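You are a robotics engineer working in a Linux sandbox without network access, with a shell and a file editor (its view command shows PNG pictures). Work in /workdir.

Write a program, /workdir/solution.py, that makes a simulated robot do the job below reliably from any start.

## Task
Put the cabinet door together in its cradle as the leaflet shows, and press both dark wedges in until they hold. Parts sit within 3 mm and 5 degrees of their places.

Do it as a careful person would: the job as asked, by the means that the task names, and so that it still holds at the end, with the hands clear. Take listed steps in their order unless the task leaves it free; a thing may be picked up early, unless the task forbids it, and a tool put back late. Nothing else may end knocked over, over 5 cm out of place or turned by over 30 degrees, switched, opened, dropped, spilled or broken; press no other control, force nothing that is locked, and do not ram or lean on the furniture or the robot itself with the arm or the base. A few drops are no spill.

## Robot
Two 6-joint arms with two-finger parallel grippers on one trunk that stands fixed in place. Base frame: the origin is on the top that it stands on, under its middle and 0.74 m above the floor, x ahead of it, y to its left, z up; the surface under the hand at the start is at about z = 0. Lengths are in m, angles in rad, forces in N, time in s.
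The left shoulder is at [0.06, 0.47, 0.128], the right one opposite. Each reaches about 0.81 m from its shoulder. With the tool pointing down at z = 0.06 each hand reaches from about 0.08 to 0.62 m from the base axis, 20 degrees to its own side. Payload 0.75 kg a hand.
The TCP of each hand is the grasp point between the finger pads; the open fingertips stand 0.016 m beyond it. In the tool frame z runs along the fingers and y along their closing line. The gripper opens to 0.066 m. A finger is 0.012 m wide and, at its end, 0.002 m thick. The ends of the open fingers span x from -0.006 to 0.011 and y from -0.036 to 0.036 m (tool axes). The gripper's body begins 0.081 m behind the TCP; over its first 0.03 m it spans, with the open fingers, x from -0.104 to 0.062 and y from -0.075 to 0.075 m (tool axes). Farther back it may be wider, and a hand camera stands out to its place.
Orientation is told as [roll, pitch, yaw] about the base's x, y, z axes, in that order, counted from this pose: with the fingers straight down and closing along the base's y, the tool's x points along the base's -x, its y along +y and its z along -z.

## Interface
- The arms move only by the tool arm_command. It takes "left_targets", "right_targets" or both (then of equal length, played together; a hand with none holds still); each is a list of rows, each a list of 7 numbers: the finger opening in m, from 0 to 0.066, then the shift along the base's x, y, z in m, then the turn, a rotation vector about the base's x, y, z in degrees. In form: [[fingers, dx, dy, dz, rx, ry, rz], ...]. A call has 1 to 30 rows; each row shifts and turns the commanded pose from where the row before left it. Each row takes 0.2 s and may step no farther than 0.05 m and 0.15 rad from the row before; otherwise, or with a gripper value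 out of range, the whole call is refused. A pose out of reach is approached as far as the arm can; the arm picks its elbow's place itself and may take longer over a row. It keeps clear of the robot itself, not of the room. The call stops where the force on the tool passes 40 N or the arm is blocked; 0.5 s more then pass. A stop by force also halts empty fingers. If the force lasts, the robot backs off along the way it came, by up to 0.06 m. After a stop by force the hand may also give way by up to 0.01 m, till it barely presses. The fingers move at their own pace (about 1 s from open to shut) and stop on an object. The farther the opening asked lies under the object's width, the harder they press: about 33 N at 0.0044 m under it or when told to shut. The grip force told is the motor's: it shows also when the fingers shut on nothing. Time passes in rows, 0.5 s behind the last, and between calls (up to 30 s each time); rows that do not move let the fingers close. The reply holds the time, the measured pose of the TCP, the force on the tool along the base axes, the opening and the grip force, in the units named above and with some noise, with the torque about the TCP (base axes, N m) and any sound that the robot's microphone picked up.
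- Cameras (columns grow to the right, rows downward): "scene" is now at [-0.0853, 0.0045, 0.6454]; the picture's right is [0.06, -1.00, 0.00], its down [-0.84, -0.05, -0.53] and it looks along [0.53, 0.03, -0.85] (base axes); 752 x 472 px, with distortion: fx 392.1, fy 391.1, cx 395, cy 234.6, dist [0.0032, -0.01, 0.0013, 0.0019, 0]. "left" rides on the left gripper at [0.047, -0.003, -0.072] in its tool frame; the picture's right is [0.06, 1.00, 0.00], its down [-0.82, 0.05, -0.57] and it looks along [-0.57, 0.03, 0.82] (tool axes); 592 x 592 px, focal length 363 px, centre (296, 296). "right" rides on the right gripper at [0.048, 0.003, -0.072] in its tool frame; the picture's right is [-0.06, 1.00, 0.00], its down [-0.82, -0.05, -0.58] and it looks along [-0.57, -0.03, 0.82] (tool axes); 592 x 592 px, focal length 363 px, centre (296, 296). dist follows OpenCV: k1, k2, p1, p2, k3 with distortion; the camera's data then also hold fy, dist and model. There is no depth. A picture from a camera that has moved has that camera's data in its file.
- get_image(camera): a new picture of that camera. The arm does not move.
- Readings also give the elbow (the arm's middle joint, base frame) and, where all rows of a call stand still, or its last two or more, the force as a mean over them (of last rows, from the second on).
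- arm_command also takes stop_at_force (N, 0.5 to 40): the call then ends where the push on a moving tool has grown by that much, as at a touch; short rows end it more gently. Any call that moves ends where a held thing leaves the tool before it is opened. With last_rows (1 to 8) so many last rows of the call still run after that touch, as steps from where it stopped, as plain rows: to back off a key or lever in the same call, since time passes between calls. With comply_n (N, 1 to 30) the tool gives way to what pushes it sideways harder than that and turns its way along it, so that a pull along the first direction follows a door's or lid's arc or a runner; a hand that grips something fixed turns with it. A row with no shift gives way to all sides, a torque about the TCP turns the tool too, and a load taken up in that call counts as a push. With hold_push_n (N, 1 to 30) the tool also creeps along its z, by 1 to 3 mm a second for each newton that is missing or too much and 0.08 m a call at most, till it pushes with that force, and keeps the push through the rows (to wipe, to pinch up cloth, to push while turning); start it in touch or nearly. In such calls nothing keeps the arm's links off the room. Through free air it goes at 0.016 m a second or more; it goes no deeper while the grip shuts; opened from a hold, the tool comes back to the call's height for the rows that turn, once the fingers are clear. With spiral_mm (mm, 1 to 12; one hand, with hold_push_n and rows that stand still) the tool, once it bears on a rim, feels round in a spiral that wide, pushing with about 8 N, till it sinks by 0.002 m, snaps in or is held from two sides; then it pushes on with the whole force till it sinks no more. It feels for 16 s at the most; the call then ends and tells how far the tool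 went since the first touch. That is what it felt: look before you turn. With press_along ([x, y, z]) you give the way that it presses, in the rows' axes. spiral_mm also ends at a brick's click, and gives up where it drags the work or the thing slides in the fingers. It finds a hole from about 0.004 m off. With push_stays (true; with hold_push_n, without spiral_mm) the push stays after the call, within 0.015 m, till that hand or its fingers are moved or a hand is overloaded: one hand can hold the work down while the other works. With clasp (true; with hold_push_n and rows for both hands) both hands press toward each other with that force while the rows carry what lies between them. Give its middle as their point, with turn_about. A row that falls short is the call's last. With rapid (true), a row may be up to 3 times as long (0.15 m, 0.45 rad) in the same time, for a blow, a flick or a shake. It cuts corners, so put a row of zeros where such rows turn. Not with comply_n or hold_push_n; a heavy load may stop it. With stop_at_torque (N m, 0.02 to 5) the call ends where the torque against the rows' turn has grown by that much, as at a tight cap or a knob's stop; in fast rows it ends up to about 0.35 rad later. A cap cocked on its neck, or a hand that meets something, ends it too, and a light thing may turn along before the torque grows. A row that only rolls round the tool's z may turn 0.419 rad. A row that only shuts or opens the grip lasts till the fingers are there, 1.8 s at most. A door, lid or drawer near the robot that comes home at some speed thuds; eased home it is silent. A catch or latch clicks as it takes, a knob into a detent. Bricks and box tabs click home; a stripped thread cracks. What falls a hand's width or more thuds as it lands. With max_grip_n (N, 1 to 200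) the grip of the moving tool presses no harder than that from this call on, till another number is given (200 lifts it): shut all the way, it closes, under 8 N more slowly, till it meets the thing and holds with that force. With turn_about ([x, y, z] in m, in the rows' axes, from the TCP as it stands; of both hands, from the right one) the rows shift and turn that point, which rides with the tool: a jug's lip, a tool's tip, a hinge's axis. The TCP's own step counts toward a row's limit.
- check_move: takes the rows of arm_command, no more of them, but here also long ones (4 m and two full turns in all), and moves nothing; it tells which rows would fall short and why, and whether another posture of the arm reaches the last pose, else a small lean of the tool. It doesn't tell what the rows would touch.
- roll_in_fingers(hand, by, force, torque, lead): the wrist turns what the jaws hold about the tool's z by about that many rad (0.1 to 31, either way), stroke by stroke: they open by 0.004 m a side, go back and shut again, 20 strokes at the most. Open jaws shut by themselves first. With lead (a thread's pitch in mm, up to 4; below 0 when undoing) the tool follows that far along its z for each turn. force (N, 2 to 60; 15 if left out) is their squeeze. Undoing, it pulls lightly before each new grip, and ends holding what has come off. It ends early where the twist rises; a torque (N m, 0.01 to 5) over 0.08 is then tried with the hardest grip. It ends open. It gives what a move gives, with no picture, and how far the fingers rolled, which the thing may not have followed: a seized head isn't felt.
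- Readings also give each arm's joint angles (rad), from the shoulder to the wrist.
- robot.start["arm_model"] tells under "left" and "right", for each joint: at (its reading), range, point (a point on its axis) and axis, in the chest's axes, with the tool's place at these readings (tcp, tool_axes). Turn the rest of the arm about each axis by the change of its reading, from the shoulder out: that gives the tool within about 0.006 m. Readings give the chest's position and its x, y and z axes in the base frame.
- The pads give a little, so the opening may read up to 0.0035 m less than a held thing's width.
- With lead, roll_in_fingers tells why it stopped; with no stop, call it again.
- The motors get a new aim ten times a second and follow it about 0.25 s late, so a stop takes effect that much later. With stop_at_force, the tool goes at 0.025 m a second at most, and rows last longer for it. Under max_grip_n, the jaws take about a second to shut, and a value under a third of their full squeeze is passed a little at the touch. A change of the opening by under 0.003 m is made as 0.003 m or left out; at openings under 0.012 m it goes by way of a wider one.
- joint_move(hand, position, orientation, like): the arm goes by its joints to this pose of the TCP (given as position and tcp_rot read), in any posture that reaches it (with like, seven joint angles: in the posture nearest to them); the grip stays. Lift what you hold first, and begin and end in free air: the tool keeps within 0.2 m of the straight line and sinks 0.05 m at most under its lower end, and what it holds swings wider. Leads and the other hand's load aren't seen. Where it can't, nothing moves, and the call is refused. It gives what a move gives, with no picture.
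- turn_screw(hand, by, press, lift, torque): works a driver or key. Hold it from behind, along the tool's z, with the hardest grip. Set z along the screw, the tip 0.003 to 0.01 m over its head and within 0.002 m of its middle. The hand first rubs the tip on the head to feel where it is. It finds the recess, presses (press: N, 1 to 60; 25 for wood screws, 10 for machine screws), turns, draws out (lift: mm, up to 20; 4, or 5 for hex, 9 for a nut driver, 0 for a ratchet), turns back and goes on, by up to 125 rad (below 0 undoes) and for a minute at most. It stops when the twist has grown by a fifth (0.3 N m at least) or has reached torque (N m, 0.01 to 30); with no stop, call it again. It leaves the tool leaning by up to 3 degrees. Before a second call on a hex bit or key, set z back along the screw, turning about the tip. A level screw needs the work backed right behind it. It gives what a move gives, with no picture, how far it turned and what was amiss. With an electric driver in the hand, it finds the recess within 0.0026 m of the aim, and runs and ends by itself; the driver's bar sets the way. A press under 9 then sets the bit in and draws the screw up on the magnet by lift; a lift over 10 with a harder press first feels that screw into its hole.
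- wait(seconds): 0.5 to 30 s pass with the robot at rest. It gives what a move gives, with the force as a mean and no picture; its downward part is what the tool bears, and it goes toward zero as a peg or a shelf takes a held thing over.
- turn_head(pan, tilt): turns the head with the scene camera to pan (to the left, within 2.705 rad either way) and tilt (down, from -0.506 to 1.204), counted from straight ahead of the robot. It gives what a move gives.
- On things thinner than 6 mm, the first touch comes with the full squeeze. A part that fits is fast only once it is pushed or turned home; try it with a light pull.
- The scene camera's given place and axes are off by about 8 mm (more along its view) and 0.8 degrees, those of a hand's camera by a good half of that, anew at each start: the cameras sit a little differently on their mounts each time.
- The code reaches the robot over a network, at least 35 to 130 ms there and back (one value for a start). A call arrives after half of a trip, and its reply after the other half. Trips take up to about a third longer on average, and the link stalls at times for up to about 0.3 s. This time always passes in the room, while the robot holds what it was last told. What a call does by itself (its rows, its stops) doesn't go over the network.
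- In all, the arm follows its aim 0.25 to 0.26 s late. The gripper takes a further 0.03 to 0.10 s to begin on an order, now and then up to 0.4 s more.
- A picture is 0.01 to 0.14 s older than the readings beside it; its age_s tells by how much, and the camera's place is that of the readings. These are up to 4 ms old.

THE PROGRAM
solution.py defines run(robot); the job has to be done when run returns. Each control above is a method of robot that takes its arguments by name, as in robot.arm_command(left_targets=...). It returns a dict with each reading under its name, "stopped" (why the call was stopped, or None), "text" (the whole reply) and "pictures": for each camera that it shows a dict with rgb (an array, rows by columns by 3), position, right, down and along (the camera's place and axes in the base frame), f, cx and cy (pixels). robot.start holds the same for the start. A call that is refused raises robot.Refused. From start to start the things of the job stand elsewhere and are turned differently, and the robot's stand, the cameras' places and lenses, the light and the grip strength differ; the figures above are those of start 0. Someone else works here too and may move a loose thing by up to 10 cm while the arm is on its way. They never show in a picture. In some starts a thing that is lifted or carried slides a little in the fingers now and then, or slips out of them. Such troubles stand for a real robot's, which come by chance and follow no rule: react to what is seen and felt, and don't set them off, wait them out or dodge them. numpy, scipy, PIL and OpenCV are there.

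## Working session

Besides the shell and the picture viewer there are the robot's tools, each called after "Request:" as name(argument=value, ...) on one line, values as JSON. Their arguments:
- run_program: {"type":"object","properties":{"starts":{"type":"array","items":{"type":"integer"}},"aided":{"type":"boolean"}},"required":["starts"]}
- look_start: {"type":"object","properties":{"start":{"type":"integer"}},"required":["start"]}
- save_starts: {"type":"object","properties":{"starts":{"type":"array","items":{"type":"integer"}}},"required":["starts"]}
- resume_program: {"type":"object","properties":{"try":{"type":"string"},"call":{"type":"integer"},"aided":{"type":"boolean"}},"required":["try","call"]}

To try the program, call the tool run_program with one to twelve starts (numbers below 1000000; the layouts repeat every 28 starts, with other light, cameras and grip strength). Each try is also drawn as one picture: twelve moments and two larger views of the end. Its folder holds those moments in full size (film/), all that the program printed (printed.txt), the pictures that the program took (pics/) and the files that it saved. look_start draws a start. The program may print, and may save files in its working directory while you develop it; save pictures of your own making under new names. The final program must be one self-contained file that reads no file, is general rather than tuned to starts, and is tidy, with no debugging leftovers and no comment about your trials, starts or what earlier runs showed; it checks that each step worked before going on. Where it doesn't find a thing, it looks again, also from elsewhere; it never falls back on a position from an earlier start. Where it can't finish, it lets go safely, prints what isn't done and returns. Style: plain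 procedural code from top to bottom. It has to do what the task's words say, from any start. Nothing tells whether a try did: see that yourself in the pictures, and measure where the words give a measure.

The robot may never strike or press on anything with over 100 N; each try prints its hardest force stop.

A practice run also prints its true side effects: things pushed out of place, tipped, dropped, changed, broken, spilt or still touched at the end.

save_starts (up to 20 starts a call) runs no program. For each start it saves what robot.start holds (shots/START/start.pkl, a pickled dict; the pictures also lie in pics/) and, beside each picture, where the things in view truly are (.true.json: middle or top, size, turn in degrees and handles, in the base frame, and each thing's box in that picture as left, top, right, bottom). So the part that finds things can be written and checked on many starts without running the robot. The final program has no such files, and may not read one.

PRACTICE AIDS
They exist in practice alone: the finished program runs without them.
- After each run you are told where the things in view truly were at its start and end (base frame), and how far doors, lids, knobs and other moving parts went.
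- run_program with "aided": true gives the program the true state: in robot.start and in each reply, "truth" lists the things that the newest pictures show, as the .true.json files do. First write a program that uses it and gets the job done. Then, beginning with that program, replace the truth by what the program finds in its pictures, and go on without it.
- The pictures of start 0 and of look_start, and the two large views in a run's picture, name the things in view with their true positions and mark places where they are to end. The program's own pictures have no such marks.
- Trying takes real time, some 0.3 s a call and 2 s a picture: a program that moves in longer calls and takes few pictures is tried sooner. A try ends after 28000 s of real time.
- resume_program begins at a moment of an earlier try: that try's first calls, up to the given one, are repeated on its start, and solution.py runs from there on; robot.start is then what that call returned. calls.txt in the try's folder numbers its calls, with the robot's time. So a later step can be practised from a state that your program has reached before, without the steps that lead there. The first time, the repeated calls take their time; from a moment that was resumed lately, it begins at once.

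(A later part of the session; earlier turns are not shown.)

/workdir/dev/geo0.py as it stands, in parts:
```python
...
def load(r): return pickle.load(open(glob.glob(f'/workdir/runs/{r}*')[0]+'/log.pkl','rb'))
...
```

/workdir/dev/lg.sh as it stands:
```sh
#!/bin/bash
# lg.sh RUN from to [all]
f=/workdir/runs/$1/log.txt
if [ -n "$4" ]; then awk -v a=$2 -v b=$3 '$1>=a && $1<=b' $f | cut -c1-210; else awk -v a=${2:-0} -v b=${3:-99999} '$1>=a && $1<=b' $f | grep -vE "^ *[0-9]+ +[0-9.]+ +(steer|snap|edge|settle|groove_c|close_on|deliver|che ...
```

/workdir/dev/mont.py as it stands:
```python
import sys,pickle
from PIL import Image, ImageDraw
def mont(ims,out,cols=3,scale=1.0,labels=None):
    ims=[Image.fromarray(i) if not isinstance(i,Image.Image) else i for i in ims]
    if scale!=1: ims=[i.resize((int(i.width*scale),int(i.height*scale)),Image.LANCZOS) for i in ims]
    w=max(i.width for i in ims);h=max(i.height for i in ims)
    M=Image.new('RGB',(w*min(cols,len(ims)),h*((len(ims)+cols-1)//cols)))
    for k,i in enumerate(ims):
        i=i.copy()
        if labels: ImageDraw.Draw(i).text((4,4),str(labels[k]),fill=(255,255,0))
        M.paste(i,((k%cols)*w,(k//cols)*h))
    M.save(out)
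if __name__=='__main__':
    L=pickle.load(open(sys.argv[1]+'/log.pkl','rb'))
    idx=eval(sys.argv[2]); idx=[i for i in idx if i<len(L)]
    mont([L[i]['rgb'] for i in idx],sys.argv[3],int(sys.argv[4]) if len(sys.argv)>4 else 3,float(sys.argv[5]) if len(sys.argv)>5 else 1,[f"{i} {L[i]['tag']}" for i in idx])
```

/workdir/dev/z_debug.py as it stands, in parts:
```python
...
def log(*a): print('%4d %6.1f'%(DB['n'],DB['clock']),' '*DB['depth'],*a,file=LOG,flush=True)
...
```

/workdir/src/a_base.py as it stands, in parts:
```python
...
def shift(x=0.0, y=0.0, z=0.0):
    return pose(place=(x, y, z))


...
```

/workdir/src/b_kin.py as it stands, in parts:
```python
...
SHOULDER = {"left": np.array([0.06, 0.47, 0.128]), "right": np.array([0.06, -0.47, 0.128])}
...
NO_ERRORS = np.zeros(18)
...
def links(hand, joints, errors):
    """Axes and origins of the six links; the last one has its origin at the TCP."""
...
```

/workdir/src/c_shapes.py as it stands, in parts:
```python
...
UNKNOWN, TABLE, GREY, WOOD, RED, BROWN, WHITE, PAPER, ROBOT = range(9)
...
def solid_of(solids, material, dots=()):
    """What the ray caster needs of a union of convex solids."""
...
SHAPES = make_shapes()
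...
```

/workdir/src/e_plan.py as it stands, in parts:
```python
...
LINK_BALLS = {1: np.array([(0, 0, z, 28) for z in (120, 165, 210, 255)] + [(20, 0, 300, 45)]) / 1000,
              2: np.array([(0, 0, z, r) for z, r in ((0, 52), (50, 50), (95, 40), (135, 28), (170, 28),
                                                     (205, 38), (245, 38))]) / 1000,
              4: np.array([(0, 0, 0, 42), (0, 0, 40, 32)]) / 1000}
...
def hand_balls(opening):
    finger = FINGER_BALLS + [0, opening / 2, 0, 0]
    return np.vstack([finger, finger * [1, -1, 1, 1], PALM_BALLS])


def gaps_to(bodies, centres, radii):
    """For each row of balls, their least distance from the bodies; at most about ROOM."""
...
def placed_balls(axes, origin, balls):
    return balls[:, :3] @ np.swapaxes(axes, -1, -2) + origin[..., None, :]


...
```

View /workdir/runs/014_start34/film.png

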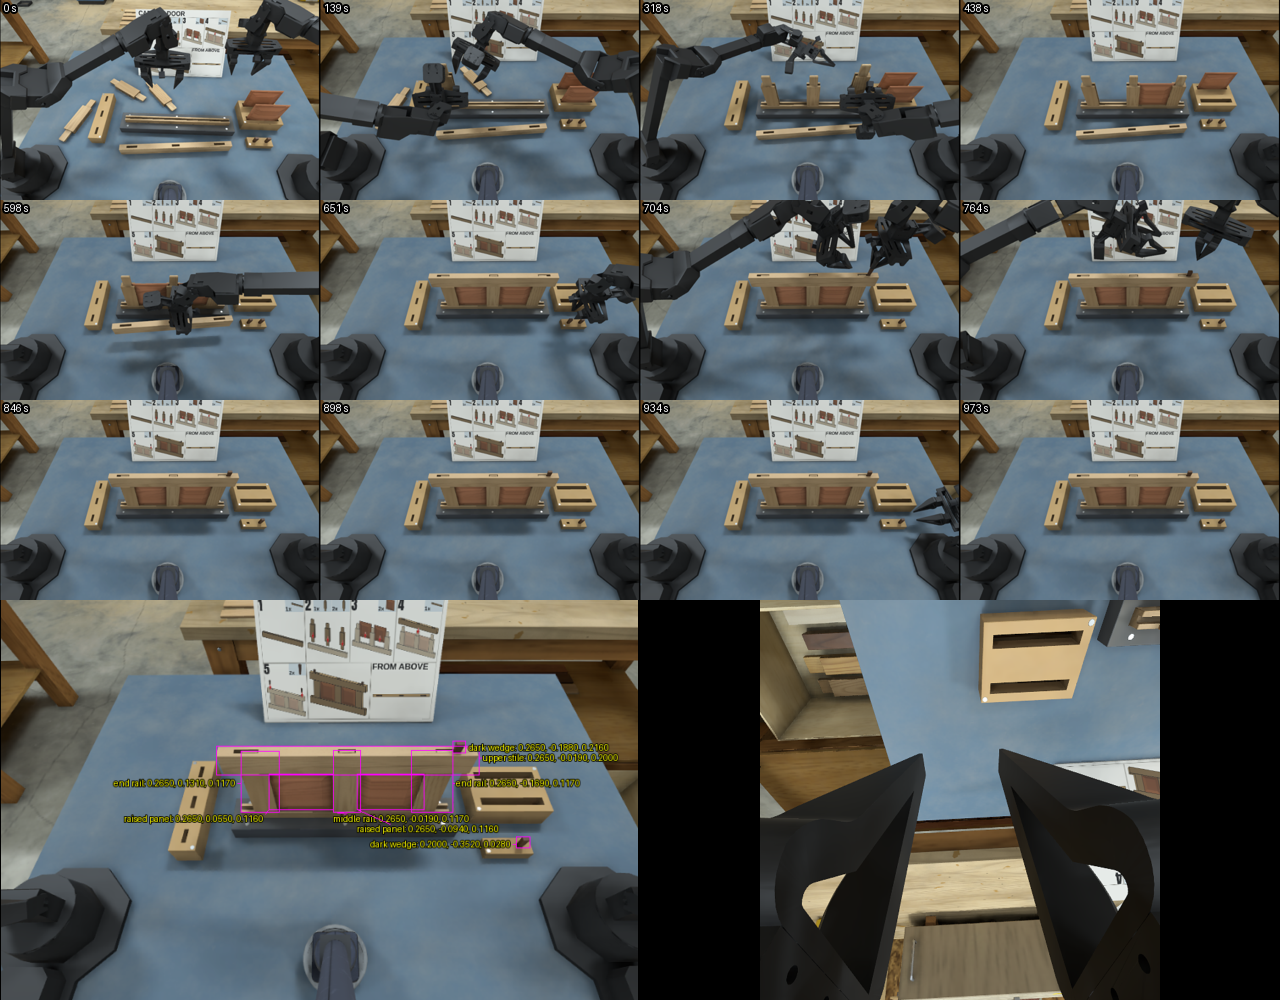

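```bash
cd /workdir; dev/lg.sh 014_start34 625 690 a | cut -c1-190; ls runs/014_start34/film; python -c "
import json;d=json.load(open('shots/6/pics/000_scene.true.json'));print(d.keys());print([t for t in d['things'] if 'wedge' in t['name']][0]);print({k:v for k,v in d.items() if k!='things'})"
```

```text
 625  747.4    snap right s0.79 n165 [0.2 0.1 0.1|0.0 -0.0 0.1] 
 626  747.4    snap scene s0.92 n256 [-0.0 -0.0 -0.0|0.0 -0.0 0.0] 
 626  747.4    check_placed 
 626  747.4     refit wedge 1 True 624:s0.93 w0.65 n53 moved [0.2 0.4 2.6|-1.6 -0.1 0.2] seat [-0.2 -0.6 8.9|1.7 0.1 0.2]
 626  747.4  push_home wedge 1
 636  761.6   snap left s0.83 n210 [0.2 0.0 0.1|-0.0 -0.0 0.0] 
 638  763.1   snap right s0.77 n253 [0.1 0.0 0.0|0.0 0.0 0.0] 
 639  763.1   snap scene s0.92 n256 [-0.0 -0.0 -0.0|0.0 -0.0 0.0] 
 639  763.1   check_placed 
 639  763.1    refit wedge 1 True 636:s0.88 w0.64 n73 moved [-0.1 0.8 -0.1|-0.7 0.0 -0.0] seat [0.1 -0.8 8.8|0.7 -0.0 -0.0]
 639  763.1   settle 
 640  765.5    steer r [0.7 4.0 -40.9|-0.3 -0.1 0.2] miss [0.5 -0.7 1.5|0.0 -0.3 0.1] F [2. 3. 1.]
 641  766.6    edge [[0.6, -0.7, 1.5]] -> [[-0.1, -0.0, -3.1]] F [ 0.  0. -1.]
 642  767.8    edge [[-0.1, -0.0, -3.1]] -> [[-0.7, 0.0, 0.1]] F [1. 2. 1.]
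 643  768.8    edge [[-0.7, 0.0, 0.1]] -> [[0.7, 0.5, -0.4]] F [-0. -0. -0.]
 644  769.9    edge [[0.7, 0.5, -0.4]] -> [[0.4, -0.6, -3.1]] F [-1. -1. -1.]
 645  770.9    edge [[0.4, -0.6, -3.1]] -> [[0.3, 0.1, -1.1]] F [ 1.  0. -0.]
 645  770.9    -> 0.5
 646  771.8   steer r [-0.2 0.2 -5.0|0.1 0.3 0.2] miss [-0.6 -0.5 1.9|0.3 -0.1 0.3] F [1. 2. 2.]
 647  772.6   steer r [0.6 0.7 -5.0|-0.3 0.1 -0.3] miss [1.9 -0.5 3.5|0.6 -0.5 -0.1] F [ 0.  0. 10.]
 648  773.5   steer r [-1.9 0.6 -5.0|-0.6 0.5 0.1] miss [1.7 -0.3 4.8|0.7 -0.4 -0.6] F [-0. -2. 13.]
 649  774.3   press [ -0.     0.94 -14.97] moved [0.2 -0.0 -0.1|-0.0 -0.1 0.0] F [-0. -2. 15.]
 650  775.2   TEXT heard: snap
 650  775.2   press [ -0.01   1.5  -23.95] moved [-0.2 -0.7 -1.1|-0.2 0.2 -0.1] F [-1. -2. 19.]
 651  776.0   press [ -0.01   1.87 -29.94] moved [0.2 -0.0 -0.0|-0.0 -0.1 0.0] F [ 0. -3. 25.]
 652  776.9   press [ -0.01   1.87 -29.94] moved [-0.0 0.0 -0.1|-0.0 0.0 0.0] F [-1. -2. 26.]
 653  777.7   press [ -0.01   1.87 -29.94] moved [0.0 0.0 0.0|0.0 0.0 0.0] F [-0. -2. 26.]
 654  778.8   press [-0.    0.56 -8.98] moved [-0.1 0.1 0.3|0.0 -0.1 0.0] F [ 1. -1. 13.]
 655  780.5   steer r [-1.8 -2.2 46.8|-0.4 0.5 0.6] miss [-0.1 0.8 -3.1|-0.1 0.1 -0.1] F [-2. -2. -2.]
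 657  781.6   snap left s0.83 n209 [0.3 0.0 0.1|-0.0 -0.1 0.0] 
 658  781.6   snap right s0.76 n254 [0.2 0.0 0.1|0.0 -0.0 0.1] 
 659  781.6   snap scene s0.92 n256 [-0.0 -0.0 -0.0|0.0 -0.0 0.0] 
 659  781.6   check_placed 
 659  781.6    refit wedge 1 True 657:s0.85 w0.63 n68 moved [0.1 0.3 3.9|-2.2 0.2 -0.3] seat [-0.1 -0.5 8.3|2.2 -0.2 -0.3]
 659  781.6  push_home wedge 1
 666  792.3   snap left s0.82 n254 [0.4 -0.0 -0.0|-0.0 -0.0 -0.0] 
 668  793.7   snap right s0.76 n255 [0.1 0.1 -0.0|0.0 -0.0 0.0] 
 669  793.7   snap scene s0.92 n256 [-0.0 -0.0 -0.0|0.0 -0.0 0.0] 
 669  793.7   check_placed 
 669  793.7    refit wedge 1 True 666:s0.83 w0.61 n66 moved [0.2 0.4 -0.4|-2.6 0.2 -0.2] seat [-0.2 -0.4 7.9|2.5 -0.2 -0.2]
 669  793.7   settle 
 670  796.2    steer r [0.1 1.2 -38.8|-0.0 -0.0 -0.1] miss [-1.0 0.1 0.6|0.2 0.3 0.2] F [2. 3. 1.]
 671  797.2    edge [[-1.1, 0.1, 0.6]] -> [[0.7, 0.2, -2.5]] F [-0. -0.  1.]
 672  798.4    edge [[0.7, 0.2, -2.5]] -> [[0.0, -1.1, 0.3]] F [2. 2. 1.]
 673  799.4    edge [[0.0, -1.1, 0.3]] -> [[-0.2, 0.9, -1.0]] F [ 0. -0.  0.]
 674  800.5    edge [[-0.2, 0.9, -1.0]] -> [[0.9, -0.4, -0.2]] F [1. 1. 1.]
 675  801.6    edge [[0.9, -0.4, -0.2]] -> [[0.9, -0.2, 0.7]] F [1. 2. 0.]
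 675  801.6    -> 0.9
 676  802.5   steer r [-0.8 0.6 -5.0|-0.5 0.3 0.0] miss [0.3 0.7 -1.3|0.1 -0.0 -0.1] F [ 0. -0.  1.]
 677  803.4   steer r [-0.3 -0.3 -5.0|-0.1 0.0 0.1] miss [0.3 0.1 4.8|0.7 -0.6 -0.1] F [2. 2. 7.]
 678  804.4   press [ -0.     0.94 -14.97] moved [0.2 -0.1 -0.2|0.1 -0.1 -0.0] F [-2. -2. 15.]
 679  805.3   press [ -0.01   1.5  -23.95] moved [0.7 -0.0 -0.2|0.0 -0.1 0.1] F [-1. -1. 21.]
 680  806.1   press [ -0.01   1.87 -29.94] moved [0.7 -0.1 0.1|0.0 -0.2 -0.0] F [ 0. -1. 27.]
 681  807.0   press [ -0.01   1.87 -29.94] moved [0.1 -0.0 -0.1|-0.0 0.0 -0.0] F [-0. -2. 29.]
 682  807.8   press [ -0.01   1.87 -29.94] moved [0.2 -0.0 -0.0|-0.0 -0.1 -0.0] F [-0. -2. 28.]
 683  809.0   press [-0.    0.56 -8.98] moved [-0.3 0.1 0.3|0.1 0.0 -0.1] F [-1. -2. 13.]
 684  810.7   steer r [-1.9 -3.1 45.8|-0.9 1.0 0.3] miss [0.2 1.5 -3.8|-0.1 0.1 0.3] F [-2. -3. -2.]
 686  811.8   snap left s0.77 n265 [0.3 0.1 -0.1|0.0 -0.0 -0.0] 
 687  811.8   snap right s0.74 n254 [-0.0 -0.1 0.0|-0.0 0.0 0.0] 
 688  811.8   snap scene s0.92 n256 [-0.0 -0.0 -0.0|0.0 0.0 -0.0] 
 688  811.8   check_placed 
 688  811.8    refit wedge 1 True 686:s0.86 w0.60 n66 moved [0.3 -0.0 3.7|-2.9 0.2 -0.2] seat [-0.3 -0.2 7.7|2.9 -0.2 -0.2]
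 688  811.8  push_home wedge 1
00_0s.png
01_139s.png
02_318s.png
03_438s.png
04_598s.png
05_651s.png
06_704s.png
07_764s.png
08_846s.png
09_898s.png
10_934s.png
11_973s.png
dict_keys(['time_s', 'things'])
{'name': 'dark wedge', 'centre': [0.2, -0.308, 0.028], 'size': [0.012, 0.007, 0.048], 'yaw': -90.0, 'tilt': 0, 'foot_top_z': [0.004, 0.052], 'box': [572, 300, 586, 310]}
{'time_s': 0.0}
```

```bash
cd /workdir; ls start0 start0/pics pics | head -30; grep -n "snap\|TEXT" runs/014_start41/log.txt | grep TEXT | head; grep -h TEXT runs/01[0-4]*/log.txt | sed -E 's/^ *[0-9]+ +[0-9.]+ +//' | cut -c1-60 | sort | uniq -c | sort -rn | head -12; cat dev/zoom.py | head -20
```

```text
pics:

start0:
pics

start0/pics:
000_left.json
000_left.png
000_right.json
000_right.png
000_scene.json
000_scene.png
578: 674  713.8   TEXT heard: snap
     21 TEXT right hand out of reach, approached as far as the arm c
      3 TEXT left hand out of reach, approached as far as the arm ca
      2 TEXT heard: thud
      2 TEXT heard: snap
import sys,pickle
from PIL import Image, ImageDraw
from mont import mont
# zoom.py out cols  run:idx:x0:y0:w:h:scale ...
ims=[]
cache={}
for a in sys.argv[3:]:
    r,i,x0,y0,w,h,s=a.split(':');i,x0,y0,w,h,s=map(int,(i,x0,y0,w,h,s))
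    import glob
    if r not in cache: cache[r]=pickle.load(open(glob.glob(f'/workdir/runs/{r}*')[0]+'/log.pkl','rb'))
    im=Image.fromarray(cache[r][i]['rgb']).crop((x0,y0,x0+w,y0+h)).resize((w*s,h*s),Image.BICUBIC)
    d=ImageDraw.Draw(im)
    st=20 if s>=3 else 50
    for x in range((x0//st+1)*st,x0+w,st): d.line([((x-x0+.5)*s,0),((x-x0+.5)*s,6)],fill=(255,0,0));d.text(((x-x0)*s-8,7),str(x),fill=(255,0,0))
    for y in range((y0//st+1)*st,y0+h,st): d.line([(0,(y-y0+.5)*s),(6,(y-y0+.5)*s)],fill=(255,0,0));d.text((8,(y-y0)*s-4),str(y),fill=(255,0,0))
    ims.append(im)
mont(ims,sys.argv[1],int(sys.argv[2]))
```

View /workdir/start0/pics/000_scene.png

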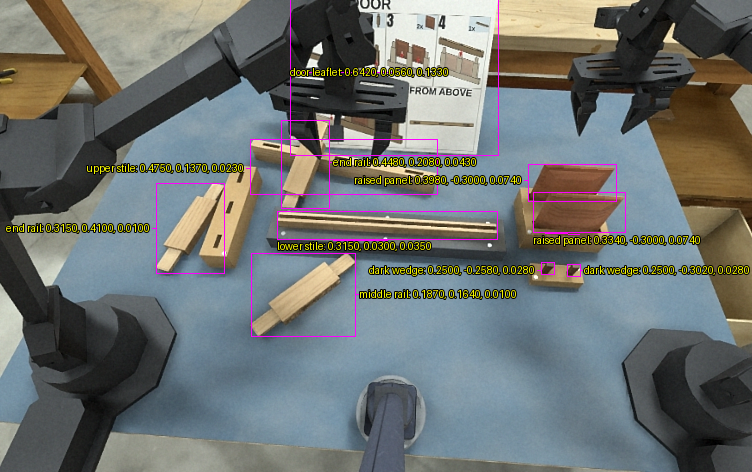

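```bash
cd /workdir; ls v | head -80; ls runs; ls runs/005*/pics | head -50
```

```text
a.png
b.png
f1.txt
f2.txt
m0.png
m1.png
m2.png
m3.png
m4.png
002_start1
004_start1
005_start1
006_start1
007_start13
008_start1
008_start13
008_start14
008_start20
008_start6
008_start8
009_start1
009_start13
009_start20
009_start6
010_start1
010_start13
011_start1
011_start13
012_start1
012_start13
013_start1
013_start13
013_start20
013_start6
014_start22
014_start29
014_start34
014_start41
000_left.json
000_left.png
000_right.json
000_right.png
000_scene.json
000_scene.png
004_left.json
004_left.png
009_left.json
009_left.png
013_left.json
013_left.png
016_left.json
016_left.png
020_left.json
020_left.png
023_left.json
023_left.png
027_left.json
027_left.png
030_left.json
030_left.png
036_right.json
036_right.png
040_right.json
040_right.png
043_right.json
043_right.png
047_right.json
047_right.png
050_right.json
050_right.png
054_right.json
054_right.png
```

```bash
cd /workdir; python - <<'E'
import glob,cv2,numpy as np
best=[]
for f in glob.glob('runs/00[2-7]*/pics/*.png'):
    im=cv2.imread(f); w=((im.min(2)>150)&(im.max(2).astype(int)-im.min(2)<25)).mean()
    best.append((w,f))
best.sort(reverse=True)
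print(best[:6])
ims=[cv2.resize(cv2.imread(f),(330,330)) for _,f in best[:6]]
cv2.imwrite('v/a.png',np.vstack([np.hstack(ims[:3]),np.hstack(ims[3:])]))
E
```

```text
[(np.float64(0.24419341216216217), 'runs/004_start1/pics/006_left.png'), (np.float64(0.203892553871439), 'runs/004_start1/pics/008_left.png'), (np.float64(0.15816745799853907), 'runs/007_start13/pics/000_left.png'), (np.float64(0.14820352447041638), 'runs/006_start1/pics/000_left.png'), (np.float64(0.14820352447041638), 'runs/005_start1/pics/000_left.png'), (np.float64(0.14820352447041638), 'runs/004_start1/pics/000_left.png')]
```

View /workdir/v/a.png

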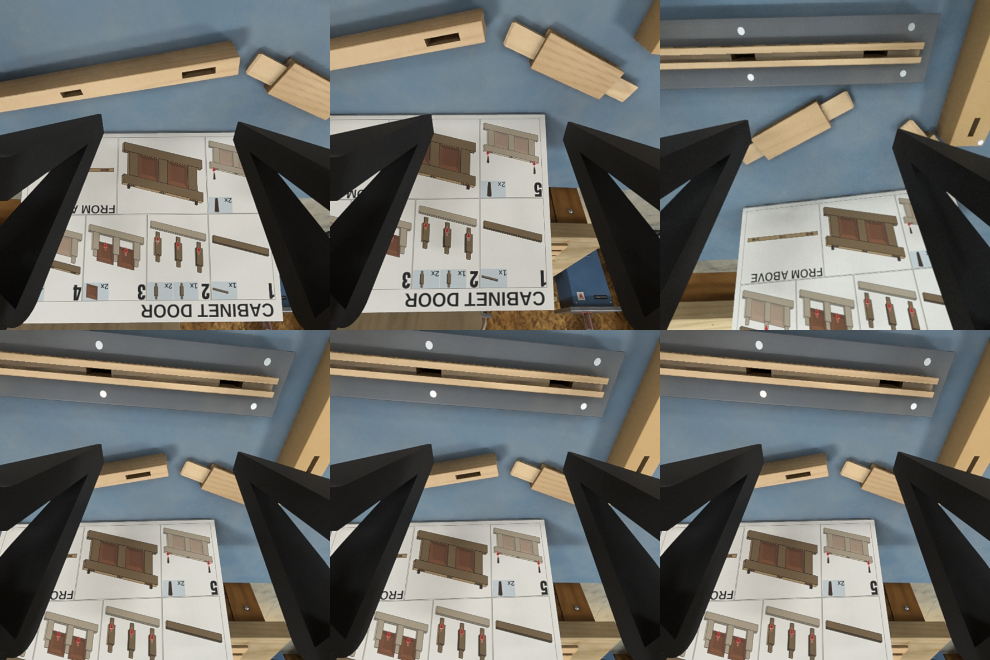

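```bash
cd /workdir; python - <<'E'
import cv2,numpy as np
im=cv2.imread('runs/004_start1/pics/006_left.png')
a=im[240:385,205:380][::-1,::-1]
cv2.imwrite('v/a.png',cv2.resize(a,None,fx=6,fy=6,interpolation=cv2.INTER_CUBIC))
E
```

```text
(no output)
```

View /workdir/v/a.png

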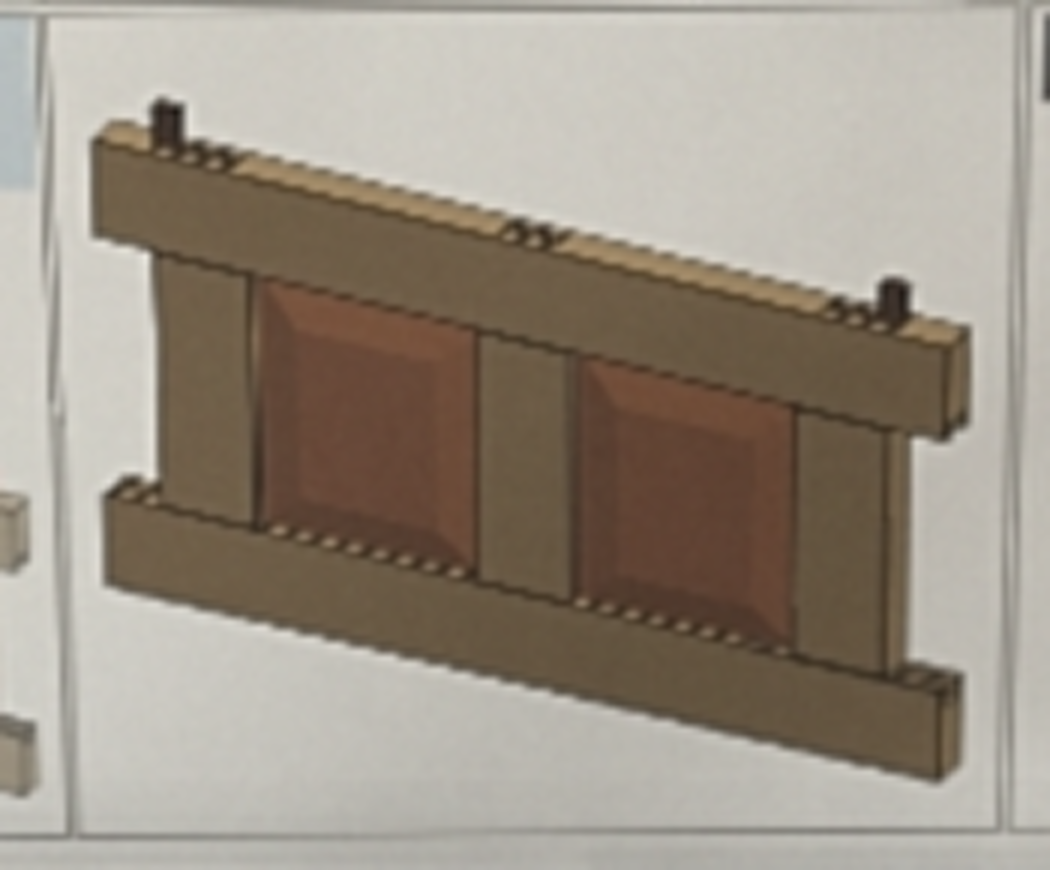

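```bash
cd /workdir; cat dev/ov.py | head -40; dev/lg.sh 014_start29 0 343 | cut -c1-150 | grep -E "pick|!!|TEXT|hand_over|put|STOP"; dev/lg.sh 014_start29 322 343 a | cut -c1-150; python dev/ov.py 014_start29 "rail 2" 341 342 343
```

```text
# overlay: python dev/ov.py RUN thing n1 n2 ... [-z scale] : crops round the thing with edge samples
exec(open('/workdir/dev/lib.py').read())
from PIL import Image
def load_view(run,n,L=None):
    L=L or pickle.load(open(f'/workdir/runs/{run}/log.pkl','rb'))
    v=dict([v for v in L['views'] if v['n']==n][0])
    fs=sorted(glob.glob(f'/workdir/runs/{run}/pics/[0-9]*_*.png'),key=lambda f:int(os.path.basename(f).split('_')[0]))
    fs=[f for f in fs if not os.path.basename(f).startswith('000')]
    f=fs[[u['n'] for u in L['views']].index(n)+len(fs)-len(L['views'])]
    j=json.load(open(f[:-4]+'.json'));j['rgb']=np.array(Image.open(f).convert('RGB'))
    v['image']=view_of(j)['image'];v['robot']=[(SHAPES[k],T) for k,T in v['robot']];return v
if __name__=='__main__':
    run,name=sys.argv[1:3];ims=[];L=pickle.load(open(f'/workdir/runs/{run}/log.pkl','rb'))
    for n in [int(a) for a in sys.argv[3:] if a[0]!='-']:
        v=load_view(run,n,L);job={'things':v['things']}
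        if name=='all': im=dots(v,bodies_of(job),range(len(bodies_of(job))));ims.append(im);continue
        t=v['things'][name];B=[(SHAPES[t['kind']],t['pose'])]+bodies_of(job,name)
        px,d=project(v,apply(t['pose'],B[0][0]['points']));px=np.clip(px[d>.02],0,v['size']-1)
        c=(px.min(0)+px.max(0))/2;r=max(np.ptp(px,axis=0).max()/2+15,40);s=240/r
        S=max(1,int(np.ceil(s)));im=dots(v,B,[0],S) if '-raw' not in sys.argv else cv2.resize(np.clip(v['image'],0,255).astype(np.uint8),None,fx=S,fy=S,interpolation=cv2.INTER_CUBIC)
        im=cv2.warpAffine(im,np.array([[s/S,0,240-s*c[0]],[0,s/S,240-s*c[1]]]),(480,480));ims.append(im)
    grid(ims,min(len(ims),3))
61 pick rail 1 left cly ap[ 0.9 -0.  -0.5] pin[-4  0  0] cost 0.5
87 STOPPED joint_move stopped (left hand): the held thing left the tool; the commanded pose is now the measured one
87 TEXT heard: thud
87 !! the rail slipped out of the hand
101 pick rail 1 right cly ap[ 0.9  0.  -0.5] pin[-4  0  0] cost 0.4
131 put rail 1 right seat [ 312.18 -121.9   117.  ] cost 0.1
169 pick rail 3 left cly ap[ 0.9  0.  -0.5] pin[-4  0  0] cost 0.6
195 put rail 3 left seat [313.64  28.1  117.  ] cost 0.1
239 pick rail 2 left cly ap[1.  0.  0.3] pin[-4  0  0] cost 0.7
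259 STOPPED joint_move stopped (left hand): the held thing left the tool; the commanded pose is now the measured one
259 TEXT heard: thud
259 !! the rail slipped out of the hand
274 pick rail 2 left cly ap[1. 0. 0.] pin[ -4   0 -16] cost 0.7
306 put rail 2 left seat [315.11 178.09 117.  ] cost 0.1
343 !! the end rail is not where it was
343 !! the end rail is not where it was
343 !! the end rail is not where it was
 322  391.8     edge [[0.5, -0.2, 1.7]] -> [[-0.4, -0.5, -0.2]] F [ 1.  1. -0.]
 323  392.8     edge [[-0.4, -0.5, -0.2]] -> [[-0.7, -0.0, -1.1]] F [ 1. -0. -1.]
 323  392.8     -> 0.8
 325  393.9    snap right s0.88 n153 [-0.4 0.6 -0.3|-0.1 0.0 0.0] 
 326  393.9    snap scene s0.93 n171 [0.0 0.0 -0.0|-0.0 0.0 0.0] 
 326  393.9    refit rail 2 True 325:s0.87 w0.50 n36 moved [-0.4 -0.1 -0.5|0.1 0.1 -0.0] seat [0.8 0.3 46.4|-0.2 -0.3 -0.3]
 326  393.9    lower 
 327  395.3     edge [[-1.3, 0.1, 5.0]] -> [[-0.2, 0.1, 0.9]] F [1. 1. 0.]
 328  396.3     edge [[-0.2, 0.1, 5.0]] -> [[-0.3, 0.9, 1.4]] F [0. 1. 1.]
 329  397.4     edge [[-0.3, 0.9, 5.0]] -> [[0.8, 0.2, 1.4]] F [0. 1. 3.]
 330  398.4     edge [[0.8, 0.2, 5.0]] -> [[1.1, -0.8, 0.9]] F [-2.  1.  5.]
 331  399.4     edge [[1.1, -0.8, 10.0]] -> [[1.0, -1.8, 1.8]] F [0. 0. 4.]
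 332  400.3     edge [[1.0, -1.8, 10.0]] -> [[1.3, -1.7, 2.9]] F [ 1. -0.  6.]
 333  401.3     edge [[1.3, -1.7, 10.0]] -> [[1.4, -1.4, 0.9]] F [0. 0. 6.]
 334  402.4     edge [[1.4, -1.4, 8.5]] -> [[1.4, -1.4, 2.9]] F [ 3. -0.  8.]
 336  403.5    snap right s0.88 n153 [-0.1 0.7 -0.2|-0.0 -0.0 0.0] 
 337  403.5    snap scene s0.95 n180 [0.0 0.0 -0.0|-0.0 -0.0 0.0] 
 337  403.5    refit rail 2 True 336:s0.89 w0.56 n32 moved [-0.5 -0.1 -0.3|0.0 0.2 0.0] seat [-0.5 2.0 -0.6|-0.2 0.0 0.6]
 337  403.5    lower 
 339  407.0    steer l [-45.0 -0.9 -1.6|0.0 0.0 0.0] miss [-0.6 1.1 0.2|-0.1 -0.1 0.4] F [-0.  2.  0.]
 341  408.1    snap left s0.00 n0 [0.0 0.0 0.0|0.0 0.0 0.0] UNFIT
 342  408.1    snap right s0.88 n153 [-0.1 0.6 -0.2|-0.0 -0.0 0.0] 
 343  408.1    snap scene s0.94 n208 [-0.0 0.0 -0.0|-0.0 0.0 0.0] 
 343  408.1    check_placed 
 343  408.1     refit rail 2 False 341:s0.41 w0.52 n51 moved [0.0 0.0 0.0|0.0 0.0 0.0] seat [0.0 0.0 0.0|0.0 0.0 0.0]
 343  408.1     !! the end rail is not where it was
 343  408.1    !! the end rail is not where it was
 343  408.1   !! the end rail is not where it was
```

View /workdir/v/a.png

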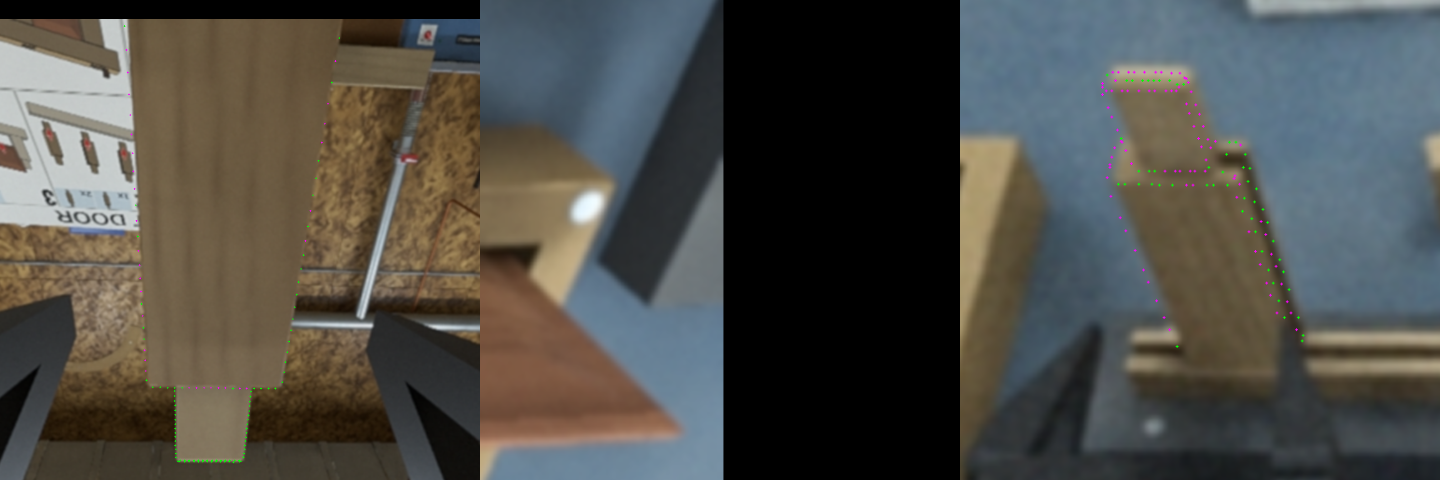

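```bash
cd /workdir; dev/lg.sh 014_start41 745 830 | cut -c1-190 | head -40; echo; dev/lg.sh 014_start22 0 400 | grep -v "refit.*True" | cut -c1-190 | head -60
```

```text
751 refit wedge 2 True 750:s0.00 w0.00 n0 751:s0.83 w0.74 n27 moved [0.0 -0.1 0.4|0.1 -0.0 -0.1] [ 247.53 -293.04   28.38]
761 -> width 0.0061
765 refit wedge 2 True 764:s0.00 w0.00 n0 765:s0.84 w0.68 n22 moved [0.1 1.5 1.2|0.9 -0.1 -0.0] [ 246.49 -293.68   92.5 ]
765 hand_over to left cly ap[1.  0.  0.3] pin[-7  0 14]
771 refit wedge 2 False 770:s0.00 w0.65 n0 771:s0.00 w0.00 n0 moved [0.0 0.0 0.0|0.0 0.0 0.0] [ 359.96 -117.46  390.73]
771 !! the wedge can't be made out in the hand
771 !! the wedge can't be made out in the hand
771 hand_over to left cly ap[1.  0.  0.3] pin[-7  0 14]
775 refit wedge 2 False 774:s0.00 w0.61 n0 775:s0.00 w0.00 n0 moved [0.0 0.0 0.0|0.0 0.0 0.0] [ 306.62 -110.86  325.05]
775 !! the wedge can't be made out in the hand
775 !! the wedge can't be made out in the hand
775 hand_over to left cly ap[1.  0.  0.3] pin[-7  0 14]
779 refit wedge 2 True 778:s0.70 w0.69 n7 779:s0.00 w0.00 n0 moved [-0.7 -0.7 0.4|0.2 -0.1 0.1] [ 325.67 -136.98  361.74]
783 refit wedge 2 False 783:s0.22 w0.53 n6 moved [0.0 0.0 0.0|0.0 0.0 0.0] [ 325.95 -137.51  361.53]
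783 !! the wedge can't be made out in the hand
783 !! the wedge can't be made out in the hand
783 hand_over to left cly ap[-1.   0.   0.3] pin[ 7  0 14]
789 refit wedge 2 True 788:s0.80 w0.59 n22 789:s0.00 w0.00 n0 moved [0.1 0.1 0.0|0.2 -0.2 -0.2] [ 268.22 -119.45  296.62]
793 refit wedge 2 False 793:s0.22 w0.51 n6 moved [0.0 0.0 0.0|0.0 0.0 0.0] [ 267.63 -119.91  296.4 ]
793 !! the wedge can't be made out in the hand
793 !! the wedge can't be made out in the hand
793 hand_over to left cly ap[-1.   0.   0.3] pin[ 7  0 14]
799 refit wedge 2 True 798:s0.57 w0.60 n4 799:s0.79 w0.63 n16 moved [0.8 -0.0 0.5|0.0 0.3 0.4] [ 140.54 -112.83  304.41]
803 refit wedge 2 True 803:s0.84 w0.62 n34 moved [0.1 -0.3 0.5|-0.1 -0.8 -0.9] [ 141.   -113.08  305.99]
814 !! the fingers did not get hold of the wedge
814 !! the fingers did not get hold of the wedge
814 !! the fingers did not get hold of the wedge
818 end

0 find_jig 
7 -> [324.54 -75.43]
7 survey 
60 find leaflet
60 -> score 0.66 s0.28 w0.41 n93 [690.5  -73.58  -0.55]
66 find leaflet
66 -> score 0.69 s0.82 w0.46 n25 [688.02 -75.62  -2.03]
66 find upper stile
66 -> score 1.16 s0.88 w0.71 n196 [ 483.65 -113.76   21.79]
66 find rail
66 -> score 1.05 s0.77 w0.58 n231 [542.85 200.73   9.2 ]
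66 find rail
66 -> score 0.99 s0.70 w0.57 n247 [135.11 310.46   9.59]
66 find rail
66 -> score 0.89 s0.23 w0.27 n190 [313.55 124.67  67.84]
72 find rail
72 -> score 0.90 s0.82 w0.60 n213 [310.21 121.09  72.39]
72 -> [array([ 18.03,  -2.2 ,  -0.7 ,  -1.24,   4.7 ,   7.42,  -3.3 ,  -2.74,  -7.02,  38.85,  52.24, -22.56,  -3.71,   0.37,   6.  ,   2.71,   5.36,   0.69]), array([  6.17,  -2.33,  -1.09,
74 take_one ['rail 1', 'rail 2', 'rail 3']
74 pick rail 3 left cly ap[0.5 0.  0.9] pin[0 0 0] cost 0.0
90 -> width 0.0445
104 put rail 3 left seat [324.6   74.57 117.  ] cost 0.0
147 take_one ['rail 1', 'rail 2']
147 pick rail 2 left cly ap[ 0.9  0.  -0.5] pin[-4  0  0] cost 0.5
155 TEXT left hand out of reach, approached as far as the arm can: row 1 (row 1: the arm would meet the robot's body; short by 0.007 m and 0.017 rad)
156 !! the fingers did not get hold of the rail
156 !! the fingers did not get hold of the rail
156 !! the fingers did not get hold of the rail
160 take_one ['rail 1', 'rail 2']
160 pick rail 1 left cly ap[0.9 0.  0.5] pin[-4  0  0] cost 0.6
165 refit rail 1 False 164:s0.20 w0.17 n43 165:s0.00 w0.01 n119 moved [0.0 0.0 0.0|0.0 0.0 0.0] [542.85 200.73   9.2 ]
165 !! the rail is not where it was
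165 !! the rail is not where it was
179 find rail
179 -> score 1.04 s0.79 w0.62 n170 [596.58 271.26   8.99]
179 take_one ['rail 1', 'rail 2']
179 pick rail 1 left cly ap[ 0.9  0.  -0.5] pin[-4  0  0] cost 0.6
194 -> width 0.0444
206 put rail 1 left seat [324.54 -75.43 117.  ] cost 0.1
252 take_one ['rail 2']
252 pick rail 2 left cly ap[ 0.9  0.  -0.5] pin[-4  0  0] cost 1.9
260 TEXT left hand out of reach, approached as far as the arm can: row 1 (row 1: the arm would meet the robot's body; short by 0.003 m and 0.017 rad)
261 !! the fingers did not get hold of the rail
261 !! the fingers did not get hold of the rail
261 !! the fingers did not get hold of the rail
265 take_one ['rail 2']
265 pick rail 2 left cly ap[0.9 0.  0.5] pin[ -4   0 -16] cost 1.9
276 TEXT left hand out of reach, approached as far as the arm can: row 1 (row 1: the arm would meet the robot's body; short by 0.007 m and 0.0 rad)
280 !! the fingers did not get hold of the rail
280 !! the fingers did not get hold of the rail
280 !! the fingers did not get hold of the rail
285 take_one ['rail 2']
285 pick rail 2 left cly ap[ 1.   0.  -0.3] pin[-4  0 16] cost 1.9
300 -> width 0.0445
312 -> -0.010333538
312 hand_over to right cly ap[-0.9  0.   0.5] pin[  0   0 -16]
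332 -> width 0.0442
339 put rail 2 right seat [ 324.47 -225.43  117.  ] cost 0.1
358 refit rail 2 False 357:s0.53 w0.59 n14 moved [0.0 0.0 0.0|0.0 0.0 0.0] seat [0.4 0.2 51.0|0.0 0.0 -0.1]
358 !! the end rail can't be made out in the hand
```

```bash
cd /workdir; export OMP_NUM_THREADS=1; cat > dev/selfhit.py <<'E'
exec(open('/workdir/dev/lib.py').read())
import re
rows=[]
for f in sorted(glob.glob('/workdir/runs/01*/log.txt')):
    ev=[(int(l.split()[0]),'left' if 'left hand' in l else 'right',re.findall(r'short by ([0-9.]+)',l)) for l in open(f) if "robot's body" in l]
    if not ev: continue
    L=pickle.load(open(f[:-7]+'log.pkl','rb'));C={c[0]:c for c in L['calls']}
    for n,h,s in ev[:9]:
        c=C[n];aim=c[4][h][0];q=np.delete(c[3][h+'_joint angles'],2);w=c[3][h+'_width']
        o=[]
        for j in (aim,q):
            axes,origins=links(h,j[None],NO_ERRORS);own=hand_balls(w);hand=placed_balls(axes[5],origins[5],own)
            limbs=np.concatenate([placed_balls(axes[k],origins[k],b) for k,b in LINK_BALLS.items()],1);sizes=np.vstack(list(LINK_BALLS.values()))[:,3]
            inner=np.linalg.norm(hand[:,:,None]-limbs[:,None,:-2],axis=3)-own[:,3,None]-sizes[:-2]
            i=np.unravel_index(inner[0].argmin(),inner[0].shape)
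            allb=np.concatenate([hand,limbs[:,5:]],1)[0];rad=np.r_[own[:,3],sizes[5:]]
            base=np.hypot(*(allb[:,:2]-SHOULDER[h][:2]).T)-rad;k=base.argmin()
            o.append('inner %.0f %s base r %.0f ball %d z %.0f'%(inner.min()*1000,tuple(map(int,i)),base[k]*1000,k,allb[k,2]*1000))
        print(f[-20:-8],n,h,s,q.round(2),' | '.join(o))
E
python dev/selfhit.py; python dev/ov.py 014_start22 "rail 2" 349 357 358; dev/lg.sh 014_start22 339 358 a | grep -v edge | cut -c1-150
```

```text
/014_start22 155 left ['0.007'] [ 0.63 -0.2   2.59  0.42  1.06  0.71] inner 52 (48, 11) base r -47 ball 52 z 434 | inner 51 (48, 11) base r -51 ball 52 z 434
/014_start22 260 left ['0.003'] [ 0.63 -0.22  2.59  0.42  1.07  0.71] inner 52 (48, 11) base r -48 ball 52 z 434 | inner 51 (48, 11) base r -44 ball 52 z 434
/014_start22 276 left ['0.007'] [ 1.87 -0.11  2.6  -0.51  1.   -0.6 ] inner 54 (48, 11) base r -22 ball 52 z 432 | inner 53 (48, 11) base r -26 ball 52 z 433
/014_start34 725 right ['0.007'] [-0.61 -0.22  2.74 -2.39 -1.48  0.52] inner 26 (49, 11) base r -30 ball 52 z 433 | inner 23 (49, 11) base r -47 ball 52 z 434
/014_start34 729 right ['0.008'] [-0.55 -0.22  2.77 -2.34 -1.45  0.54] inner 29 (49, 11) base r -18 ball 52 z 432 | inner 25 (49, 11) base r -44 ball 52 z 434
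/014_start34 731 right ['0.013'] [-0.55 -0.25  2.77 -2.35 -1.48  0.56] inner 31 (49, 11) base r -13 ball 52 z 431 | inner 24 (49, 11) base r -37 ball 53 z 393
/014_start34 732 right ['0.024'] [-0.55 -0.25  2.77 -2.35 -1.48  0.56] inner 15 (49, 11) base r -34 ball 52 z 433 | inner 24 (49, 11) base r -37 ball 53 z 393
/014_start34 742 right ['0.008'] [-0.6  -0.21  2.74 -2.37 -1.47  0.52] inner 26 (49, 11) base r -26 ball 52 z 433 | inner 24 (49, 11) base r -49 ball 52 z 434
/014_start34 746 right ['0.009'] [-0.55 -0.22  2.77 -2.34 -1.45  0.54] inner 29 (49, 11) base r -17 ball 52 z 432 | inner 25 (49, 11) base r -45 ball 52 z 434
/014_start34 748 right ['0.011'] [-0.55 -0.26  2.77 -2.34 -1.48  0.57] inner 31 (49, 11) base r -12 ball 52 z 431 | inner 24 (49, 11) base r -40 ball 53 z 393
/014_start34 749 right ['0.024'] [-0.55 -0.26  2.77 -2.34 -1.48  0.57] inner 15 (49, 11) base r -37 ball 53 z 397 | inner 24 (49, 11) base r -40 ball 53 z 393
/014_start34 759 right ['0.004'] [-0.6  -0.2   2.75 -2.37 -1.47  0.52] inner 25 (49, 11) base r -33 ball 52 z 433 | inner 24 (49, 11) base r -50 ball 52 z 434
 339  427.0   put rail 2 right seat [ 324.47 -225.43  117.  ] cost 0.1
 340  428.7    REFUSED joint_move it found no way there; nothing moved
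 348  438.7    snap right s0.00 n0 [0.0 0.0 0.0|0.0 0.0 0.0] UNFIT
 350  440.0    snap scene s0.93 n144 [-0.0 -0.0 0.1|-0.0 -0.0 0.0] 
 350  440.0    refit rail 2 True 348:s0.83 w0.71 n15 350:s0.41 w0.56 n14 moved [0.0 0.5 -0.0|0.0 -0.3 -0.4] seat [0.9 -1.6 52.3|-0.4 -0.2 -0.3]
 350  440.0    settle 
 355  445.9     -> 0.9
 357  447.0    snap left s0.96 n107 [-0.0 -0.3 0.3|-0.0 -0.0 0.0] 
 358  447.0    snap scene s0.94 n144 [-0.0 0.0 0.1|-0.0 -0.0 0.0] 
 358  447.0    refit rail 2 False 357:s0.53 w0.59 n14 moved [0.0 0.0 0.0|0.0 0.0 0.0] seat [0.4 0.2 51.0|0.0 0.0 -0.1]
 358  447.0    !! the end rail can't be made out in the hand
 358  447.0   !! the end rail can't be made out in the handTraceback (most recent call last):
  File "/workdir/dev/ov.py", line 15, in <module>
    v=load_view(run,n,L);job={'things':v['things']}
  File "/workdir/dev/ov.py", line 6, in load_view
    v=dict([v for v in L['views'] if v['n']==n][0])
           ~~~~~~~~~~~~~~~~~~~~~~~~~~~~~~~~~~~~^^^
IndexError: list index out of range
```

View /workdir/v/a.png

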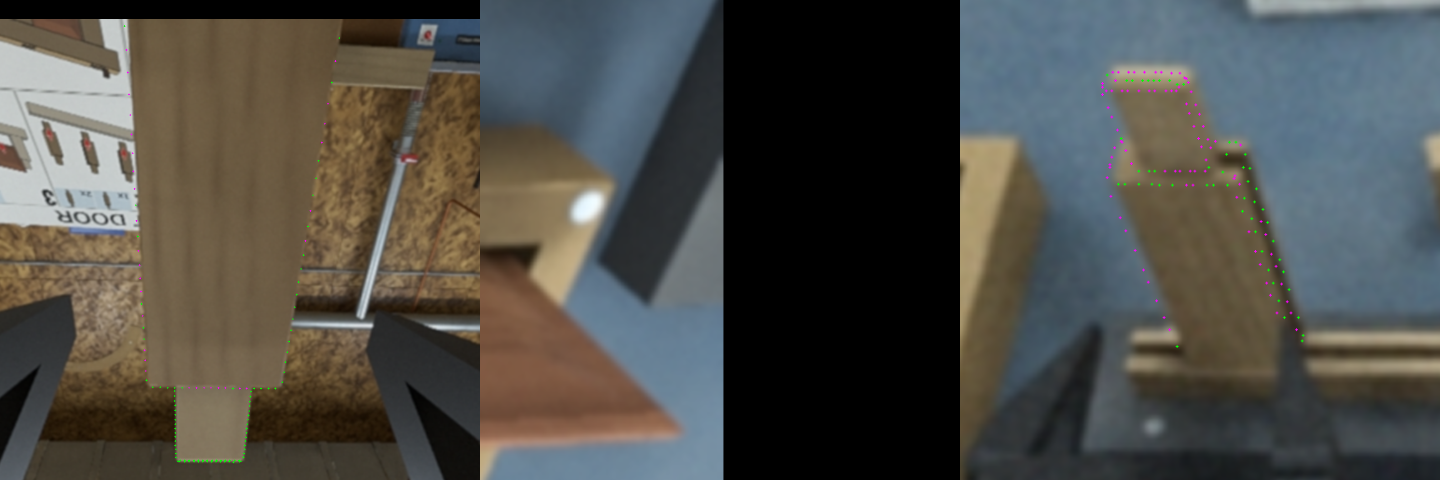

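```bash
cd /workdir; export OMP_NUM_THREADS=1; python - <<'E'
import re
s=open('dev/selfhit.py').read()
s=s[:s.index("            allb=")]+'''            allb=np.concatenate([hand,limbs[:,5:]],1)[0];rad=np.r_[own[:,3],sizes[5:]]
            ROOM=.2;t=[]
            for k,sol in enumerate(SHAPES['arm base']['solids']):
                g=gaps_to([(solid_of([sol],ROBOT),shift(*SHOULDER[h][:2]))],allb[:,None],rad[:,None]);t.append('%.0f(%d)'%(g.min()*1000,g.argmin()))
            o.append('inner %.0f %s base %s'%(inner.min()*1000,tuple(map(int,i)),' '.join(t)))
        print(f[-20:-8],n,h,s,q.round(2),o[1],allb[49].round(3)*1000)
'''
open('dev/selfhit.py','w').write(s.replace('ev[:9]','ev[:4]'))
E
python dev/selfhit.py; dev/lg.sh 014_start41 803 815 a | cut -c1-170;  python dev/ov.py 014_start22 "rail 2" 348 357 358
```

```text
/014_start22 155 left ['0.007'] [ 0.63 -0.2   2.59  0.42  1.06  0.71] inner 51 (48, 11) base 22(1) 45(45) 73(11) [245. 358. 122.]
/014_start22 260 left ['0.003'] [ 0.63 -0.22  2.59  0.42  1.07  0.71] inner 51 (48, 11) base 22(1) 44(45) 73(11) [244. 359. 125.]
/014_start22 276 left ['0.007'] [ 1.87 -0.11  2.6  -0.51  1.   -0.6 ] inner 53 (48, 11) base 34(21) 50(39) 54(39) [-17. 262. 101.]
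/014_start34 725 right ['0.007'] [-0.61 -0.22  2.74 -2.39 -1.48  0.52] inner 23 (49, 11) base 64(1) -5(45) 74(45) [ 196. -472.  204.]
/014_start34 729 right ['0.008'] [-0.55 -0.22  2.77 -2.34 -1.45  0.54] inner 25 (49, 11) base 61(46) -6(45) 71(45) [ 195. -460.  202.]
/014_start34 731 right ['0.013'] [-0.55 -0.25  2.77 -2.35 -1.48  0.56] inner 24 (49, 11) base 64(46) -10(45) 71(45) [ 191. -459.  206.]
/014_start34 732 right ['0.024'] [-0.55 -0.25  2.77 -2.35 -1.48  0.56] inner 24 (49, 11) base 64(46) -10(45) 71(45) [ 191. -459.  206.]
 803  839.7    snap left s0.94 n62 [-0.3 -0.1 -0.2|-0.0 0.0 0.0] 
 803  839.7    refit wedge 2 True 803:s0.84 w0.62 n34 moved [0.1 -0.3 0.5|-0.1 -0.8 -0.9] [ 141.   -113.08  305.99]
 803  839.7    close_on 
 803  839.7     settle 
 804  841.2      steer l [-0.0 -14.3 -14.8|-0.1 -0.5 -0.2] miss [2.6 0.2 -0.7|0.1 0.0 0.3] F [-0.  3. -2.]
 805  842.4      edge [[2.7, 0.2, -0.7]] -> [[-1.5, -1.2, 1.3]] F [-0.  2. -1.]
 805  842.4      -> 2.3
 806  843.3     steer l [1.0 -6.5 -7.7|0.3 -0.1 0.6] miss [0.7 0.2 0.5|-0.2 -0.2 -0.1] F [-1.  4. -2.]
 807  844.3     steer l [-1.1 -7.8 -6.9|0.2 0.2 0.1] miss [1.4 -0.7 0.4|-0.1 -0.2 -0.0] F [-1.  4. -3.]
 808  845.1     steer l [-1.8 -7.0 -6.9|0.1 0.2 0.0] miss [-0.7 -0.1 -0.7|-0.0 -0.2 -0.1] F [-2.  4. -2.]
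 808  845.1     settle 
 809  846.0      edge [[-0.7, -0.1, -0.7]] -> [[0.4, -1.1, 0.3]] F [ 0.  4. -2.]
 810  847.0      edge [[0.4, -1.1, 0.3]] -> [[-0.4, -0.6, -0.2]] F [-0.  4. -2.]
 810  847.0      -> 0.8
 814  856.6     steer l [1.6 34.6 28.8|0.0 0.0 0.0] miss [-0.7 -0.5 1.1|-0.1 0.0 -0.0] F [ 1. -4.  2.]
 814  856.6     !! the fingers did not get hold of the wedge
 814  856.6    !! the fingers did not get hold of the wedge
 814  856.6   !! the fingers did not get hold of the wedge
```

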